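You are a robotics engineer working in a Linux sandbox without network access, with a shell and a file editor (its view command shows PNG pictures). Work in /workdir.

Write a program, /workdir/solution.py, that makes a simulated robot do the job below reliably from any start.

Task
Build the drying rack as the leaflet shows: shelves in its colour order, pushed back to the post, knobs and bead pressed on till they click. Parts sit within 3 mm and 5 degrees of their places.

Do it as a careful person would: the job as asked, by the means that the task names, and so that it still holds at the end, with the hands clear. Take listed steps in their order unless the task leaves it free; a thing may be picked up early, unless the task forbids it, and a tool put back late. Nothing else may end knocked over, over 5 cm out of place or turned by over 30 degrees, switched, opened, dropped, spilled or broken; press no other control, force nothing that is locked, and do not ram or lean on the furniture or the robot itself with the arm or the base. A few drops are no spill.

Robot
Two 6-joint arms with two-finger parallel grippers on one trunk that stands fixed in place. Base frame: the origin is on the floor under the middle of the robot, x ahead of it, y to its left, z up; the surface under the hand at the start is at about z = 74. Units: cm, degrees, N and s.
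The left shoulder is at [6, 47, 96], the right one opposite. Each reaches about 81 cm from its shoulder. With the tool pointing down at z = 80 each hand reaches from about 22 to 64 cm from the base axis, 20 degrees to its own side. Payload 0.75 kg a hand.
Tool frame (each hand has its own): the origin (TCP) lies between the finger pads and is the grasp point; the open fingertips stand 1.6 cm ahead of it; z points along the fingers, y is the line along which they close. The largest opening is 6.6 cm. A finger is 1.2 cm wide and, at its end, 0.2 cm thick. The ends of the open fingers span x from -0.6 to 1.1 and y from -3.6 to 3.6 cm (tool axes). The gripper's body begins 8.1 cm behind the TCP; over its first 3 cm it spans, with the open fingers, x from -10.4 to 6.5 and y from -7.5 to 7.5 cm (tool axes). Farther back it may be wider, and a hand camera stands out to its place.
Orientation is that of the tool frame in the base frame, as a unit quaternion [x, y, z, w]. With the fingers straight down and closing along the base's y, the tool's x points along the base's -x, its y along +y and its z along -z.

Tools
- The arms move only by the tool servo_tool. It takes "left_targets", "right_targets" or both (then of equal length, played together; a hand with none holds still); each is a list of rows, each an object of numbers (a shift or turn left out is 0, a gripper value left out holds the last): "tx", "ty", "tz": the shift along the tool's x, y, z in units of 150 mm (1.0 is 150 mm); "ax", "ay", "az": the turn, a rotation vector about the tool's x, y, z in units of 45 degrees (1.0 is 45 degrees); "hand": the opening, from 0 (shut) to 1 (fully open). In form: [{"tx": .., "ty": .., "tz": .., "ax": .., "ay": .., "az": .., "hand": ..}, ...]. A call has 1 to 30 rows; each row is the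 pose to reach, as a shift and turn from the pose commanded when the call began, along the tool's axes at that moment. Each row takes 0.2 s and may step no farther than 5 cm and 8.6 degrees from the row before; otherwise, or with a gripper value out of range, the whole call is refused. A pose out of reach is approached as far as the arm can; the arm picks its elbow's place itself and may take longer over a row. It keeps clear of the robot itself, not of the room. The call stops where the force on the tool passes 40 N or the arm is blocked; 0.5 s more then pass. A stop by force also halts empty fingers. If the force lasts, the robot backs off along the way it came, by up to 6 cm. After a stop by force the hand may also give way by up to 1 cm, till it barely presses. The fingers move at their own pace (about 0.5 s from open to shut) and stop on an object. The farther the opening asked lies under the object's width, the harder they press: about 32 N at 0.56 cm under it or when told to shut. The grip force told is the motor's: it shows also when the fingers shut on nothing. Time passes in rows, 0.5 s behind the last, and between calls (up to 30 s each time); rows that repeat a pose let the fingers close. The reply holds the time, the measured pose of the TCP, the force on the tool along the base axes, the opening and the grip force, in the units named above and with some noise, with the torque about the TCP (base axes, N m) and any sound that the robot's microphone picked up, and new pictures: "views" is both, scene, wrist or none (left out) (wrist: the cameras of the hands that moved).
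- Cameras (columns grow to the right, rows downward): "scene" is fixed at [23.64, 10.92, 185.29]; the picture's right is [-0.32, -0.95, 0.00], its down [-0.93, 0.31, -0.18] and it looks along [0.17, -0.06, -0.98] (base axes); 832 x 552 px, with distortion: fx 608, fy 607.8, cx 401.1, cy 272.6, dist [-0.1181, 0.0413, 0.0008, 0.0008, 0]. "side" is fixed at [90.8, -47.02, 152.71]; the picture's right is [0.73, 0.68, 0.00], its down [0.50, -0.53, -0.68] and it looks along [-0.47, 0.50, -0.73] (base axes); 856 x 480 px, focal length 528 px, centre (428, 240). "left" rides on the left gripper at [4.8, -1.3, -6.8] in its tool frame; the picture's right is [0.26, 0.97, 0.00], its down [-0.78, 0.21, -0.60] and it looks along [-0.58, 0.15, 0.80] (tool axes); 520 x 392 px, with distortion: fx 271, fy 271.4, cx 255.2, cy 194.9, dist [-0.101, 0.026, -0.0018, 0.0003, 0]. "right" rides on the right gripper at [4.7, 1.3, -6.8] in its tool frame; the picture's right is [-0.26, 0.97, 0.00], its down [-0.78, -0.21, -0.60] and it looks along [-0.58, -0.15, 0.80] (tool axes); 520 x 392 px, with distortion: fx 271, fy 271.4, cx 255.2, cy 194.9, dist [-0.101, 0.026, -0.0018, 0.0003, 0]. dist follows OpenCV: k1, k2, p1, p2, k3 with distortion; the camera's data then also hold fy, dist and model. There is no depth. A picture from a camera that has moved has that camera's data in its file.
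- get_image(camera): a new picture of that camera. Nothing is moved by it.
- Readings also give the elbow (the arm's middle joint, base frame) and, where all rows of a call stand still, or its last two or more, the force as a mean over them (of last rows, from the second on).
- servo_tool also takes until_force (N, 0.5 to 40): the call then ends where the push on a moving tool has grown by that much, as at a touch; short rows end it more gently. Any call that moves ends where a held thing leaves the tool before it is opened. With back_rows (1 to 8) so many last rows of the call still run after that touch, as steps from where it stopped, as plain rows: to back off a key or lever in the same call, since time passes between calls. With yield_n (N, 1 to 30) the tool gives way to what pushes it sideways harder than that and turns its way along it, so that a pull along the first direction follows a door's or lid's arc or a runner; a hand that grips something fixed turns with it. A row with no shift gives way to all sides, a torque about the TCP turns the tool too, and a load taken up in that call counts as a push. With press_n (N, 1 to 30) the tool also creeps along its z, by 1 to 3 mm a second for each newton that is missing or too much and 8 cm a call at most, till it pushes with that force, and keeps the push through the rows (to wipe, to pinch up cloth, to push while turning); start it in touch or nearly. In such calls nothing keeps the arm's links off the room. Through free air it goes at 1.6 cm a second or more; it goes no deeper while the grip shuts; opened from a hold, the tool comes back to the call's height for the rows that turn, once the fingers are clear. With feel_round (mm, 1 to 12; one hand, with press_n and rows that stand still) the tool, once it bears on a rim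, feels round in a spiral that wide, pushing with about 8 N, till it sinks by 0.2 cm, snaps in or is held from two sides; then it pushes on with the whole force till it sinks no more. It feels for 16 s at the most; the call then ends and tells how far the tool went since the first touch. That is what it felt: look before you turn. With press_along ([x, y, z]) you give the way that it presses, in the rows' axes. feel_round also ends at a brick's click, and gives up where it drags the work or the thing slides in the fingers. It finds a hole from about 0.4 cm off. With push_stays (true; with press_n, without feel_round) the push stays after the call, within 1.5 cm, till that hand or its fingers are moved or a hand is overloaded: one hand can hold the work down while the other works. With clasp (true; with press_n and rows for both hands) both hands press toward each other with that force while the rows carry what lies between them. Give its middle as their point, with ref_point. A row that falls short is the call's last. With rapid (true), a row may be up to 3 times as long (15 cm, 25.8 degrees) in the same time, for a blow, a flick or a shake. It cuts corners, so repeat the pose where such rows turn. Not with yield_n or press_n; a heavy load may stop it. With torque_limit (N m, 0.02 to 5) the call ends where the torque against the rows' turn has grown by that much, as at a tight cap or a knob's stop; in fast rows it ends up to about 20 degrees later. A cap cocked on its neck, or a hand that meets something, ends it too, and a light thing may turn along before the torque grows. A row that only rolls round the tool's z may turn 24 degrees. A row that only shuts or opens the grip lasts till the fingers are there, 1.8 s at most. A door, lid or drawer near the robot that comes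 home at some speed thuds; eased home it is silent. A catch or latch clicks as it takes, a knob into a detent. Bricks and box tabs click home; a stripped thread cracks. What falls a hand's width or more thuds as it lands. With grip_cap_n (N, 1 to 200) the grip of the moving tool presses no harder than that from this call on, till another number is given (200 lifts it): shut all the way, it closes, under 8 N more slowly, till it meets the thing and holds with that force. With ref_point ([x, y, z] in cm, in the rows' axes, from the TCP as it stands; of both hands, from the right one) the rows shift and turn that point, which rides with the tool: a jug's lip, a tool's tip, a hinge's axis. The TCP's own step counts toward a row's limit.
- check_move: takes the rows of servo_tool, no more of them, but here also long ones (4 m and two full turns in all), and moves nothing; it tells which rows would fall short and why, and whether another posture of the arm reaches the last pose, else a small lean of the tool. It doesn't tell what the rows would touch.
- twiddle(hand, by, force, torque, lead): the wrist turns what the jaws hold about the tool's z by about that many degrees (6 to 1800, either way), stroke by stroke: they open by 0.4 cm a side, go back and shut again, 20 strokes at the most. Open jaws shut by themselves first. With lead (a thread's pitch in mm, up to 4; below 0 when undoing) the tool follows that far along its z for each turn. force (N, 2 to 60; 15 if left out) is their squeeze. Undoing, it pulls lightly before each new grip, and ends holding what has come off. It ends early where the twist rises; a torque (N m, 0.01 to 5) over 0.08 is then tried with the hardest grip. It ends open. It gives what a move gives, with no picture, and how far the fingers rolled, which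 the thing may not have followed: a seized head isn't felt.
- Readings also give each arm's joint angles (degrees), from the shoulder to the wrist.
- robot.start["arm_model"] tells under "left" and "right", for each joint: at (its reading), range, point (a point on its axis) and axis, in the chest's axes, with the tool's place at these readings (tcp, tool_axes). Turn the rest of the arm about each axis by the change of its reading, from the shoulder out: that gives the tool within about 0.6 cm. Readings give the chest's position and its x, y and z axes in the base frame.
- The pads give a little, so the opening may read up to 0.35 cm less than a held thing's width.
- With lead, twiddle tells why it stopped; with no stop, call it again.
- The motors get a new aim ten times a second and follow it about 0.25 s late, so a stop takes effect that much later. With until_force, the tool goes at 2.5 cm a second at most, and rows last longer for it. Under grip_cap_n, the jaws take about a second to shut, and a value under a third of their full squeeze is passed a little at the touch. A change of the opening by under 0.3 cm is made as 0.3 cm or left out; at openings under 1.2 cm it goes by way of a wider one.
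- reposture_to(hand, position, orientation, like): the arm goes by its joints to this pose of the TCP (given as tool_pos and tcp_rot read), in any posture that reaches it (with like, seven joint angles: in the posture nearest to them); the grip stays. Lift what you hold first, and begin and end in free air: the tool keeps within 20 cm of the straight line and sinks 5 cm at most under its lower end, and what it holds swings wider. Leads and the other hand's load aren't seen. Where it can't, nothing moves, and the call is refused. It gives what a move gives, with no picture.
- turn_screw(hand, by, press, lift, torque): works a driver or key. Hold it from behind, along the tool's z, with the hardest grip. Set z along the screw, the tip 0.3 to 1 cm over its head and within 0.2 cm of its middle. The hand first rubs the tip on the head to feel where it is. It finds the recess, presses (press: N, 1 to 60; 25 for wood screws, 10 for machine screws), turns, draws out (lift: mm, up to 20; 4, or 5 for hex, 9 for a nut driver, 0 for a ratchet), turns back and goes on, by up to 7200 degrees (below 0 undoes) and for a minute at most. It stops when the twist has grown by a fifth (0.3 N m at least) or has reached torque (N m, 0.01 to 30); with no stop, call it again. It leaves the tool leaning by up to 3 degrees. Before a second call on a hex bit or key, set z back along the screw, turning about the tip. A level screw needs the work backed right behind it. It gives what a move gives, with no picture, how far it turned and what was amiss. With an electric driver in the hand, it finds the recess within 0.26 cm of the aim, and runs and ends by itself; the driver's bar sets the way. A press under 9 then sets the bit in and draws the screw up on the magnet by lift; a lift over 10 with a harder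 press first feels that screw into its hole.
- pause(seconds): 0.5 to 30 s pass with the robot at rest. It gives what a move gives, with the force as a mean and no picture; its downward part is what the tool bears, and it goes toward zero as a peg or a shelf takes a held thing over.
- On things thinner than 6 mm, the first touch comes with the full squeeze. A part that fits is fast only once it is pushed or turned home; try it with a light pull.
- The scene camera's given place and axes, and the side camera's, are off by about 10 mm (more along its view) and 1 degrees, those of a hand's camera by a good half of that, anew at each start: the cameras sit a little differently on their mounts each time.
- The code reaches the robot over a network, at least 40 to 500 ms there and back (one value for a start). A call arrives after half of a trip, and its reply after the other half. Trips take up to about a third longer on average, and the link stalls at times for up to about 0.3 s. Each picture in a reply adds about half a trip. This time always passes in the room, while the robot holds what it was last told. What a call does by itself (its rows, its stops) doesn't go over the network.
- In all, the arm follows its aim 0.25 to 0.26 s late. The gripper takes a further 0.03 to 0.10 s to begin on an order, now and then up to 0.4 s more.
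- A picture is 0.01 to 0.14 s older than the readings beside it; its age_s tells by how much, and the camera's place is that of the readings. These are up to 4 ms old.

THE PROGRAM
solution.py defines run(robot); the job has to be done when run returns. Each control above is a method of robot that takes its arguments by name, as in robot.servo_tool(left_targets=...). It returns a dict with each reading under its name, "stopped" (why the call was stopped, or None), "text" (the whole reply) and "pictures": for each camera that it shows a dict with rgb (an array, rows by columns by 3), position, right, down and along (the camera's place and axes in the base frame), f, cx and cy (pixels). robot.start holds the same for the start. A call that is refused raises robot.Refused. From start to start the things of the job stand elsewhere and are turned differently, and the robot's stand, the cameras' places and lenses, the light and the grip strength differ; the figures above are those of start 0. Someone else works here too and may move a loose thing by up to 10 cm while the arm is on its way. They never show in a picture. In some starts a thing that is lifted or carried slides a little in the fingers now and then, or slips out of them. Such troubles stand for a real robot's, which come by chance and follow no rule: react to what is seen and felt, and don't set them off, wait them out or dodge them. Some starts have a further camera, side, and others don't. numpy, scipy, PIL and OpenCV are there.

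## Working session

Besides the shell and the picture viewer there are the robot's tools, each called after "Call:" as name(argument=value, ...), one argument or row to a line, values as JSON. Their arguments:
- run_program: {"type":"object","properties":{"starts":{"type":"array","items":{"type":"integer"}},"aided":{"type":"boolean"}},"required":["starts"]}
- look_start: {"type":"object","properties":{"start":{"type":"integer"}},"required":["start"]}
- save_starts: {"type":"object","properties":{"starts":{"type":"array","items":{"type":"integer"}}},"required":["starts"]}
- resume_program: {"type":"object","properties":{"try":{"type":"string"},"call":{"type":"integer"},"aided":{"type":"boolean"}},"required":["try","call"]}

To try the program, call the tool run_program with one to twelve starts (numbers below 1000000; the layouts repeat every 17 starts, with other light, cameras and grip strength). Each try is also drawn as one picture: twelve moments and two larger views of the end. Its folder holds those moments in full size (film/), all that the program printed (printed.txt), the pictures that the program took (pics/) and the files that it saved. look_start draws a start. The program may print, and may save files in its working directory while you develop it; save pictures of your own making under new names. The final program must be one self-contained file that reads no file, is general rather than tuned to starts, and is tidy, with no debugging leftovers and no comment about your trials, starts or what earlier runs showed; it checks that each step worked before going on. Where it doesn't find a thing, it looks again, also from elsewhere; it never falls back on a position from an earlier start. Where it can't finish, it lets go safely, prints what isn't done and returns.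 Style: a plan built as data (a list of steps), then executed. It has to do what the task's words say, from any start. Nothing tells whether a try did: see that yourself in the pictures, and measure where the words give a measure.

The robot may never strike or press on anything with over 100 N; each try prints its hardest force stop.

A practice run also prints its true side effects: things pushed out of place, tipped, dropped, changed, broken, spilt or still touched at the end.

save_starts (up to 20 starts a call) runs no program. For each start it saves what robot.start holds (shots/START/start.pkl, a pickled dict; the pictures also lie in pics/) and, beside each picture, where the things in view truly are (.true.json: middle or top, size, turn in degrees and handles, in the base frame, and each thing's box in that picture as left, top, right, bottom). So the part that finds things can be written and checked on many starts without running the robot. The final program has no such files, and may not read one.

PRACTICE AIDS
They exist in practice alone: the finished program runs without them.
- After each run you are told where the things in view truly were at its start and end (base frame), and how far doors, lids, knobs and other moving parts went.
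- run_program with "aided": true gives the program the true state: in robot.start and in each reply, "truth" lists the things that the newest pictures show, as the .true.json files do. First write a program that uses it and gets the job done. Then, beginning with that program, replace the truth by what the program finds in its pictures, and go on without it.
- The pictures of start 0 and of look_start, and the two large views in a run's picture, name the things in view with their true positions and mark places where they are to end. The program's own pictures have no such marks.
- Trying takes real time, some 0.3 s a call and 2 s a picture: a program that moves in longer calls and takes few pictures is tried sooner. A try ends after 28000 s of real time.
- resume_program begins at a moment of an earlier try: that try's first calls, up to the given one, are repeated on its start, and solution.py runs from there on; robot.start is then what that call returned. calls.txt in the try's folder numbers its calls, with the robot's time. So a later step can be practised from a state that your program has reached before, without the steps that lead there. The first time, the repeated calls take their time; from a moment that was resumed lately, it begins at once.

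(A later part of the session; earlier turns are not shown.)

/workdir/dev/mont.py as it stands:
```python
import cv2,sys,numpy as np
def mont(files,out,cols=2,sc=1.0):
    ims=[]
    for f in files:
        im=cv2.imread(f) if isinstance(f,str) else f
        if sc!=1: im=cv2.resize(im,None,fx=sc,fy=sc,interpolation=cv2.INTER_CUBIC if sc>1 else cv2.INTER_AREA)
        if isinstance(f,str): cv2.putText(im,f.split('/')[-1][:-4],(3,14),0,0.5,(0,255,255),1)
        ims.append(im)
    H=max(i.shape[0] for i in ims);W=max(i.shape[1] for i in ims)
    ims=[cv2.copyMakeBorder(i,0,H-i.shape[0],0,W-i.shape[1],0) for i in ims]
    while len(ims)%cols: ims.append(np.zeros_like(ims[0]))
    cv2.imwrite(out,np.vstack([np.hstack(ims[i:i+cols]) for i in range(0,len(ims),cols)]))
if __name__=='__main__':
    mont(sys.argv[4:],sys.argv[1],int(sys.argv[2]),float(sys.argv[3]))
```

View /workdir/runs/018_start9/film/11_374s.png

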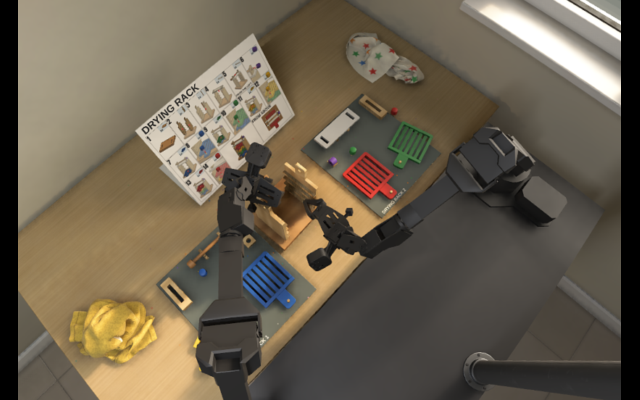

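```bash
cd /workdir; grep -v "see scene" runs/018_start0/log.txt | head -14 | cut -c1-150; echo; grep -A4 "STEP right panel" runs/018_start15/log.txt | cut -c1-170; grep -E "nose  1\.[0-6]|nose  0|nose -|seat" runs/018_start15/log.txt | cut -c1-100; ls runs/018_start15/ov | tail -2; sed -n 170,190p runs/018_start9/log.txt | head -0; grep -E "^ 18[89] " runs/018_start9/log.txt | cut -c1-140; python dev/mont.py v/m.png 2 0.75 runs/018_start0/ov/011_left.jpg $(ls runs/018_start15/ov/*right.jpg | tail -1)
```

```text
   0    0.0 STEP survey
   5   11.1   see left base sup 0.77 n 438 far 24 sur 9 [-0.2  -0.66  0.21  1.96 -2.99  6.33]
   8   18.2   see right base sup 0.85 n 386 far 24 sur 1 [-0.41 -0.08  0.17  0.11 -1.24 -0.32]
   8   18.2   see right right board sup 0.96 n 36 far 17 sur 1 [ 0.06 -0.01 -0.01  0.04 -0.24  0.36]
   9   22.2 STEP base
   9   22.2   note site [45.    1.   -1.57]
   9   22.2   note drag left 18/18 cost 0.00
  11   25.9   see left base sup 0.87 n 282 far 13 sur 7 [-0.06  0.12 -0.38 -1.    0.04 -0.05]
  17   35.5   miss take [ 0.08 -0.2   0.47]
  18   37.5 Traceback (most recent call last):
  File "/workdir/dev/devrun.py", line 89, in steps
    save(b,name); log('STEP',name); f()
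                                    ~^^
  File "/workdir/src/m_rack.py", line 157, in square_base

  81  104.0 STEP right panel
  81  104.0   note choice right panel right cost 0.2 grip 15 stops 2
  83  108.5   see right right panel sup 0.49 n 516 far 17 sur 5 [ 0.09  0.19 -0.14  0.48  0.09  0.08]
  83  108.5 Traceback (most recent call last):
  File "/workdir/dev/devrun.py", line 89, in steps
  59   81.4   nose  1.54 [ 0.13  0.09 -0.  ] [-0.09 -0.04  0.06] [2.4, -3.8, 5.3] base [45.09  0.8  
  68   90.8   nose  1.48 [ 0.13  0.01 -0.  ] [-0.23  0.22 -0.1 ] [5.1, -7.4, 12.6] base [45.09  0.79
  74   97.0   nose  1.20 [ 0.03 -0.09  0.  ] [-0.46  0.37 -0.06] [2.4, -2.1, 2.5] base [45.09  0.8  
  77   99.9   nose  0.02 [-0.03 -0.04 -0.  ] [-0.32  0.25  0.07] [2.6, -4.5, 5.7] base [45.1   0.8  
  81  104.0   seat left panel [ 0.03 -0.05  0.03 -0.32 -0.01  0.05]
081_right.jpg
083_right.jpg
 188  235.8   see left base sup 0.65 n 556 far 19 sur 3 [ 0.12 -0.13  0.1  -0.02  0.12  0.02]
 188  235.8   see left post sup 0.79 n 114 far 12 sur 49 [ 0.34 -0.14 -0.35  1.77  0.85  1.21]
 189  235.8   see right base sup 0.64 n 574 far 16 sur 7 [-0.08 -0.16 -0.07 -0.26 -0.38 -0.18]
 189  235.8   see right post sup 0.87 n 115 far 23 sur 17 [-0.01  0.59  0.13 -0.84  0.    1.3 ]
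 189  235.8   nose  4.79 [-1.85 -0.3   0.  ] [-2.1   8.2   0.86] [-11.8, 10.4, -2.0] base [44.52  0.94 75.96] [-0.22 -0.12  2.69]
 189  235.8   note peck post 1.8 [0 0]
```

View /workdir/v/m.png

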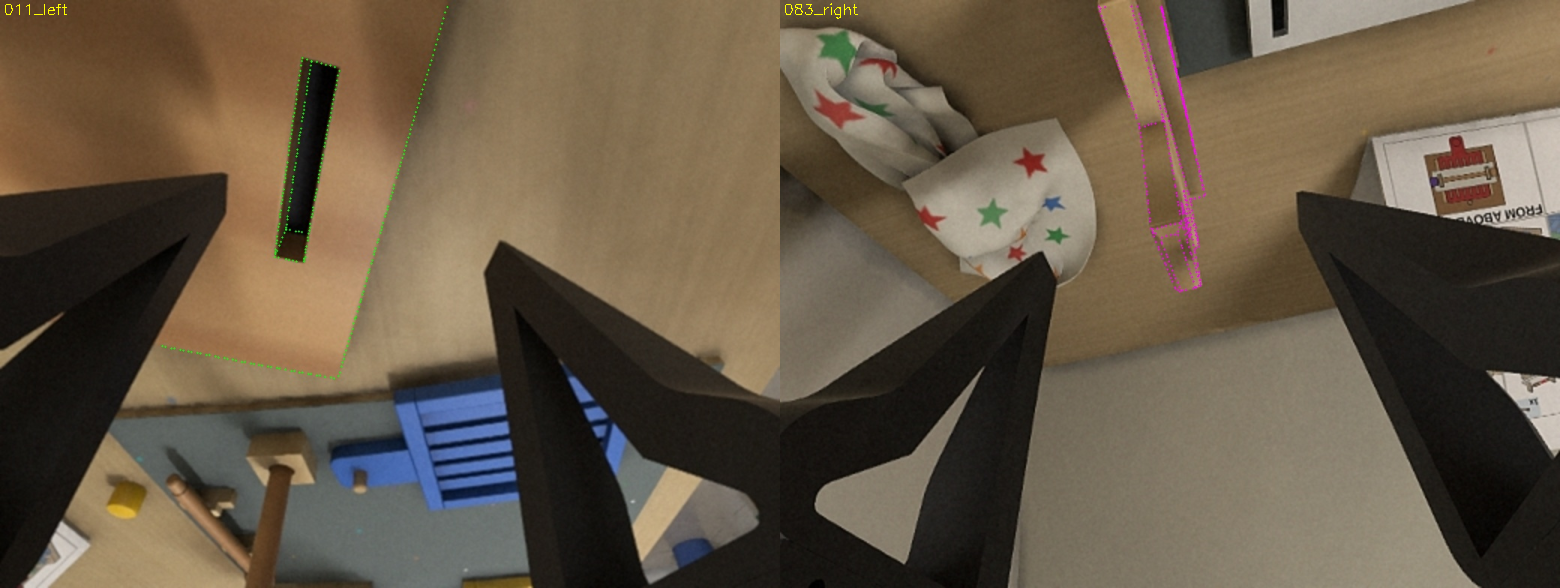

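```bash
cd /workdir; wc -l src/*.py dev/*.py | tail -60; cat src/_head.py src/a_geom.py src/b_shape.py
```

```text
     8 src/_head.py
   183 src/a_geom.py
   211 src/b_shape.py
    61 src/c_hand.py
   241 src/d_view.py
   159 src/e_parts.py
   140 src/f_belief.py
   123 src/g_space.py
   201 src/h_arms.py
    99 src/i_eyes.py
   313 src/k_hands.py
   344 src/m_rack.py
    12 dev/_b.py
    41 dev/ba.py
    53 dev/ba2.py
    29 dev/ba3.py
    46 dev/cad.py
    92 dev/devrun.py
     8 dev/ed.py
    37 dev/fake.py
    71 dev/fing.py
     6 dev/lib.py
    14 dev/mont.py
    16 dev/t1.py
    29 dev/t10.py
    20 dev/t11.py
    13 dev/t12.py
    12 dev/t13.py
     8 dev/t13b.py
    20 dev/t14.py
    19 dev/t15.py
    19 dev/t16.py
    17 dev/t17.py
     9 dev/t18.py
    16 dev/t19.py
    12 dev/t2.py
     9 dev/t20.py
    13 dev/t21.py
     6 dev/t22.py
    16 dev/t23.py
    25 dev/t24.py
    18 dev/t25.py
    20 dev/t26.py
    14 dev/t3.py
    18 dev/t4.py
    20 dev/t5.py
    10 dev/t6.py
    26 dev/t7.py
    11 dev/t8.py
    37 dev/t9.py
    58 dev/x2.py
    11 dev/x3.py
    32 dev/x4.py
    16 dev/x5.py
    34 dev/x6.py
     7 dev/x7.py
    13 dev/x8.py
    16 dev/x9.py
    39 dev/xbot.py
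  3171 total
import math
from dataclasses import dataclass

import cv2
import numpy as np
from scipy.sparse.csgraph import dijkstra
from scipy.spatial import ConvexHull
from scipy.spatial.transform import Rotation
# ---------------------------------------------------------------- geometry
# Lengths are in cm, angles in radians; a pose is a 4 x 4 matrix.

EX, EY, EZ = np.eye(3)
DEG = np.pi / 180


def unit(v):
    v = np.asarray(v, float)
    return v / np.linalg.norm(v, axis=-1, keepdims=True)


def norm(v):
    return float(np.linalg.norm(v))


def wrap(a):
    return (a + np.pi) % (2 * np.pi) - np.pi


def skew(v):
    return np.array([[0, -v[2], v[1]], [v[2], 0, -v[0]], [-v[1], v[0], 0.0]])


def rot(w):
    """Rotation matrix of a rotation vector."""
    return cv2.Rodrigues(np.asarray(w, float))[0]


def rotvec(R):
    return Rotation.from_matrix(R).as_rotvec()


def pose(p=(0, 0, 0), R=None):
    T = np.eye(4)
    T[:3, 3] = p
    if R is not None:
        T[:3, :3] = R
    return T


def shift(x=0.0, y=0.0, z=0.0):
    return pose((x, y, z))


def turn(axis, angle):
    return pose(R=rot(np.asarray(axis, float) * angle))


def inv(T):
    return pose(-T[:3, :3].T @ T[:3, 3], T[:3, :3].T)


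def apply(T, points):
    return np.asarray(points, float) @ T[:3, :3].T + T[:3, 3]


def moved(T, d):
    """The pose shifted along the axes of the frame that it is given in."""
    return pose(T[:3, 3] + np.asarray(d, float), T[:3, :3])


def frame(p, z, y):
    """The pose at p whose z axis is z and whose y axis is nearest to y."""
    z = unit(z)
    y = unit(np.asarray(y, float) - z * np.dot(y, z))
    return pose(p, np.c_[np.cross(y, z), y, z])


def flat(x, y, z, yaw):
    return pose((x, y, z), rot(EZ * yaw))


def yaw_of(T):
    return float(np.arctan2(T[1, 0], T[0, 0]))


def heading(angle):
    return np.array([np.cos(angle), np.sin(angle), 0.0])


def gap(A, B):
    """Distance and angle between two poses."""
    return norm(A[:3, 3] - B[:3, 3]), norm(rotvec(A[:3, :3].T @ B[:3, :3]))


def blend(A, B, t):
    """The pose a share t of the way from A to B."""
    R = A[:3, :3] @ rot(rotvec(A[:3, :3].T @ B[:3, :3]) * t)
    return pose(A[:3, 3] + (B[:3, 3] - A[:3, 3]) * t, R)


def nudge(T, d):
    """The pose shifted by d[:3] and turned about its own origin by d[3:]."""
    return pose(T[:3, 3] + d[:3], rot(d[3:]) @ T[:3, :3])


def offset(A, B):
    """The six numbers that nudge A to B."""
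    return np.r_[B[:3, 3] - A[:3, 3], rotvec(B[:3, :3] @ A[:3, :3].T)]


# -------------------------------------------------------------- kinematics

SIDE = {"left": 1, "right": -1}
OTHER = {"left": "right", "right": "left"}
UPPER_ARM = np.array([6.0, 0.0, 30.0])
FOREARM = 30.0
HAND_LENGTH = 19.97
JOINT_LOW = np.array([-175, -104, 2, -175, -105, -175]) * DEG
JOINT_HIGH = np.array([175, 70, 178, 175, 126, 175]) * DEG


def shoulder(hand):
    return np.array([6.0, 47.0 * SIDE[hand], 96.0])


def about_y(a):
    c, s = math.cos(a), math.sin(a)
    return np.array([[c, 0, s], [0, 1, 0], [-s, 0, c]])


def about_z(a):
    c, s = math.cos(a), math.sin(a)
    return np.array([[c, -s, 0], [s, c, 0], [0, 0, 1]])


def chain(hand, q):
    """Tool pose, and a point on and the direction of each joint's axis."""
    p0 = shoulder(hand)
    R0 = about_z(q[0])
    R1 = R0 @ about_y(q[1])
    elbow = p0 + R1 @ UPPER_ARM
    R2 = R1 @ about_y(q[2])
    wrist = elbow + R2[:, 2] * FOREARM
    R3 = R2 @ about_z(q[3])
    R5 = R3 @ about_y(q[4]) @ about_z(q[5])
    points = np.array([p0, p0, elbow, wrist, wrist, wrist])
    axes = np.array([EZ, R0[:, 1], R0[:, 1], R2[:, 2], R3[:, 1], R5[:, 2]])
    return pose(wrist + R5[:, 2] * HAND_LENGTH, R5), points, axes


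def forward(hand, q):
    return chain(hand, q)[0]


def jacobian(hand, q):
    """Shift and turn of the tool for each joint's turn."""
    T, points, axes = chain(hand, q)
    return np.r_[np.cross(axes, T[:3, 3] - points).T, axes.T]


def inverse(hand, T, near=None):
    """Joint angles for a tool pose with the elbow up, or None if out of reach."""
    w = T[:3, 3] - T[:3, 2] * HAND_LENGTH - shoulder(hand)
    upper, bend = math.hypot(UPPER_ARM[0], UPPER_ARM[2]), math.atan2(UPPER_ARM[0], UPPER_ARM[2])
    out = math.hypot(w[0], w[1])
    c = (out * out + w[2] * w[2] - upper * upper - FOREARM ** 2) / (2 * upper * FOREARM)
    if abs(c) > 1:
        return None
    knee = math.acos(c)
    lift = math.atan2(out, w[2]) - math.atan2(FOREARM * math.sin(knee), upper + FOREARM * c)
    q = np.array([math.atan2(w[1], w[0]), lift - bend, knee + bend, 0, 0, 0])
    W = (about_z(q[0]) @ about_y(q[1] + q[2])).T @ T[:3, :3]
    q[3] = math.atan2(W[1, 2], W[0, 2])
    q[4] = math.acos(min(1.0, max(-1.0, W[2, 2])))
    q[5] = math.atan2(W[2, 1], -W[2, 0])
    if near is not None:
        if abs(wrap(q[3] - near[3])) > np.pi / 2 and near[4] < 0.5:
            q[3:] = q[3] + np.pi, -q[4], q[5] + np.pi
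        q[[3, 5]] = near[[3, 5]] + wrap(q[[3, 5]] - near[[3, 5]])
    return q


def joints_of(reply, hand):
    """The joint readings, with the same sense of turning for both arms."""
    a = np.array(reply[hand + "_joint angles"]) * DEG
    s = -SIDE[hand]
    return np.array([s * a[0], a[1], a[3], s * a[4], a[5], s * a[6]])


def tool_of(reply, hand):
    return pose(reply[hand + "_tool_pos"], Rotation.from_quat(reply[hand + "_tcp_rot"]).as_matrix())
# ------------------------------------------------------------------ shapes

EDGE_STEP = 0.12


class Solid:
    """A convex body, given by its corners."""

    def __init__(self, corners, smooth=False):
        self.corners = np.asarray(corners, float)
        hull = ConvexHull(self.corners)
        planes = hull.equations[np.unique(hull.equations.round(4), axis=0, return_index=True)[1]]
        self.normals, self.offsets = planes[:, :3], planes[:, 3]
        self.centre = self.corners.mean(0)
        self.radius = np.linalg.norm(self.corners - self.centre, axis=1).max()
        self.smooth = smooth

    def depth(self, points):
        """How far points lie outside the nearest face plane; below 0 inside."""
        return (points @ self.normals.T + self.offsets).max(-1)

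    def lines(self):
        """The pairs of corners that bound its sharp edges."""
        on = np.abs(self.corners @ self.normals.T + self.offsets) < 2e-3
        count = len(self.corners)
        for i in range(count if not self.smooth else 0):
            for j in range(i):
                shared = self.normals[on[i] & on[j]]
                if len(shared) > 1 and (shared @ shared.T).min() < 0.9:
                    yield self.corners[i], self.corners[j]

    def blocks(self, eye, points, margin):
        """Which of the sight lines from the eye to the points pass through it."""
        at_eye = self.normals @ eye + self.offsets - margin
        rate = (points - eye) @ self.normals.T
        rate = np.where(np.abs(rate) < 1e-9, 1e-9, rate)
        t = -at_eye / rate
        enter = np.where(rate < 0, t, 0).max(1)
        leave = np.where(rate > 0, t, 1).min(1)
        return np.maximum(enter, 0) < np.minimum(leave, 1)


def box(x0, x1, y0, y1, z0, z1):
    return Solid([(x, y, z) for x in (x0, x1) for y in (y0, y1) for z in (z0, z1)])


def drum(radius, z0, z1, x=0.0, y=0.0, bevel=0.0):
    """A cylinder along z, with bevelled rims."""
    rings = [(radius - bevel, z0), (radius, z0 + bevel), (radius, z1 - bevel), (radius - bevel, z1)]
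    solid = Solid([(x, y, z) + r * heading(a * DEG) for r, z in rings for a in range(0, 360, 30)], True)
    solid.drum = (radius, z0, z1, np.array([x, y, 0.0]), bevel)
    return solid


def circle(radius):
    """Outward directions and tangents of points spread round a circle about z."""
    a = np.linspace(0, 2 * np.pi, int(2 * np.pi * radius / EDGE_STEP * 1.5 + 0.37), endpoint=False)
    return np.c_[np.cos(a), np.sin(a), 0 * a], np.c_[-np.sin(a), np.cos(a), 0 * a]


class Shape:
    """A rigid thing: its convex bodies, and points along the edges that pictures show."""

    def __init__(self, solids, rims=(), lines=(), blank=()):
        self.solids = list(solids) + list(blank)
        points, tangents = [np.zeros((0, 3))], [np.zeros((0, 3))]
        for a, b in [line for s in solids for line in s.lines()]:
            p, t = self.spread(a, b)
            keep = self.is_edge(p, t[0])
            points.append(p[keep])
            tangents.append(t[keep])
        for a, b in lines:
            p, t = self.spread(np.array(a, float), np.array(b, float))
            points.append(p)
            tangents.append(t)
        for centre, axis, radius in rims:
            T, (out, along) = frame(centre, axis, EY), circle(radius)
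            points.append(apply(T, out * radius))
            tangents.append(along @ T[:3, :3].T)
        self.drums = [s.drum for s in solids if s.smooth]
        self.points, self.tangents = np.concatenate(points), np.concatenate(tangents)
        self.corners = np.concatenate([s.corners for s in self.solids])
        self.centre = (self.corners.min(0) + self.corners.max(0)) / 2
        self.radius = np.linalg.norm(self.corners - self.centre, axis=1).max()

    @staticmethod
    def spread(a, b):
        n = max(1, int(norm(b - a) / EDGE_STEP + 0.37))
        return a + (b - a) * ((np.arange(n) + 0.5) / n)[:, None], np.tile(unit(b - a), (n, 1))

    def is_edge(self, points, tangent):
        """False where a line lies inside the thing or within one of its faces."""
        u = unit(np.cross(tangent, [0.31, 0.53, 0.79]))
        a = (np.arange(16) * np.pi / 8)[:, None]
        ring = points[:, None] + 0.03 * (np.cos(a) * u + np.sin(a) * np.cross(tangent, u))
        inside = (self.depth(ring) < 3e-3).sum(1)
        return (inside < 8) | ((inside > 10) & (inside < 16))

    def depth(self, points):
        return np.min([s.depth(points) for s in self.solids], axis=0)

    def outline(self, eye):
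        """Edge points and their tangents, with the outlines of cylinders as the eye sees them."""
        points, tangents = [self.points], [self.tangents]
        for r, z0, z1, axis, bevel in self.drums:
            d, (out, along) = eye - axis, circle(r)
            for way in (-1, 1) if norm(d[:2]) > r * 1.05 else ():
                foot = axis + r * heading(math.atan2(d[1], d[0]) + way * math.acos(r / norm(d[:2])))
                p, t = self.spread(foot + EZ * (z0 + bevel), foot + EZ * (z1 - bevel))
                points.append(p)
                tangents.append(t)
            for z, way in ((z0, -1), (z1, 1)):
                inner, outer = out * (r - bevel) + EZ * z, out * r + EZ * (z - way * bevel)
                end, flank = way * (d[2] - z) > 0, np.sum((d - outer) * out, 1) > 0
                slope = np.sum((d - inner) * (out + way * EZ), 1) > 0
                for ring, keep in ((inner, slope != end), (outer, slope != flank)):
                    points.append(axis + ring[keep])
                    tangents.append(along[keep])
        return np.concatenate(points), np.concatenate(tangents)

    def hides(self, eye, points, margin):
        """Which points it hides from the eye, all in its own frame."""
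        hidden = np.zeros(len(points), bool)
        way = points - eye
        length = np.linalg.norm(way, axis=1)
        for s in self.solids:
            along = np.clip(way @ (s.centre - eye) / length, 0, length)
            near = np.linalg.norm(eye + way * (along / length)[:, None] - s.centre, axis=1) < s.radius + margin + 0.1
            near &= ~hidden
            if near.any():
                hidden[near] = s.blocks(eye, points[near], margin)
        return hidden


class Group:
    """Shapes that are joined, each with its pose."""

    def __init__(self, members):
        self.members = members

    def outline(self, eye):
        found = [(T, *shape.outline(apply(inv(T), eye))) for shape, T in self.members]
        return (np.concatenate([apply(T, points) for T, points, _ in found]),
                np.concatenate([tangents @ T[:3, :3].T for T, _, tangents in found]))

    def hides(self, eye, points, margin):
        return np.any([shape.hides(apply(inv(T), eye), apply(inv(T), points), margin)
                       for shape, T in self.members], axis=0)


class Boxes:
    """A set of boxes, each with its own axes and a margin to be kept around it."""

    def __init__(self, centres, axes, halves, margins):
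        self.centres, self.axes, self.halves, self.margins = centres, axes, halves, margins

    @staticmethod
    def of(*spans, margin=0.0):
        """Boxes along the axes, each given as x0, x1, y0, y1, z0, z1."""
        spans = np.array(spans, float).reshape(-1, 3, 2)
        return Boxes(spans.mean(2), np.tile(np.eye(3), (len(spans), 1, 1)),
                     np.abs(spans[..., 1] - spans[..., 0]) / 2, np.full(len(spans), margin))

    @staticmethod
    def join(sets):
        sets = [Boxes.of()] + list(sets)
        return Boxes(*[np.concatenate([getattr(s, key) for s in sets])
                       for key in ("centres", "axes", "halves", "margins")])

    def __getitem__(self, index):
        return Boxes(self.centres[index], self.axes[index], self.halves[index], self.margins[index])

    def at(self, poses):
        """The boxes at one pose, or at each of several poses."""
        poses = np.reshape(poses, (-1, 4, 4))
        centres = self.centres @ poses[:, :3, :3].transpose(0, 2, 1) + poses[:, None, :3, 3]
        axes = poses[:, None, :3, :3] @ self.axes
        return Boxes(centres.reshape(-1, 3), axes.reshape(-1, 3, 3),
                     np.tile(self.halves, (len(poses), 1)), np.tile(self.margins, len(poses)))

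    def room(self, others, enough=3.0):
        """For each box, how far it is clear of the others beyond the margins, up to enough."""
        result = np.full(len(self.centres), enough)
        if not len(others.centres) or not len(result):
            return result
        local = (self.centres[None] - others.centres[:, None]) @ others.axes
        far = np.linalg.norm(np.maximum(np.abs(local) - others.halves[:, None], 0), axis=2)
        reach = np.linalg.norm(self.halves, axis=1) + self.margins + enough
        j, i = np.nonzero(far < reach + others.margins[:, None])
        a, b, t = others.halves[j], self.halves[i], local[j, i]
        R = others.axes[j].transpose(0, 2, 1) @ self.axes[i]
        size = np.abs(R)
        faces = np.maximum((np.abs(t) - a - np.einsum("nij,nj->ni", size, b)).max(1, initial=-99),
                           (np.abs(np.einsum("ni,nij->nj", t, R)) - b
                            - np.einsum("ni,nij->nj", a, size)).max(1, initial=-99))
        p, q = [1, 2, 0], [2, 0, 1]
        edges = (np.abs(t[:, q, None] * R[:, p] - t[:, p, None] * R[:, q])
                 - a[:, p, None] * size[:, q] - a[:, q, None] * size[:, p]
                 - b[:, None, p] * size[:, :, q] - b[:, None, q] * size[:, :, p])
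        sine = np.sqrt(np.maximum(1 - R * R, 1e-9))
        edges = np.where(sine > 0.02, edges / sine, -99).max((1, 2), initial=-99)
        np.minimum.at(result, i, np.maximum(faces, edges) - self.margins[i] - others.margins[j])
        return result

    def hides(self, eye, points, margin=0.0):
        """Which of the points lie behind a box as seen from the eye."""
        start = (eye - self.centres)[:, None] @ self.axes
        way = (points - eye) @ self.axes
        way = np.where(np.abs(way) < 1e-9, 1e-9, way)
        ends = np.array([(side * (self.halves[:, None] + margin) - start) / way for side in (-1, 1)])
        return (np.maximum(ends.min(0).max(2), 0) < np.minimum(ends.max(0).min(2), 1)).any(0)
```

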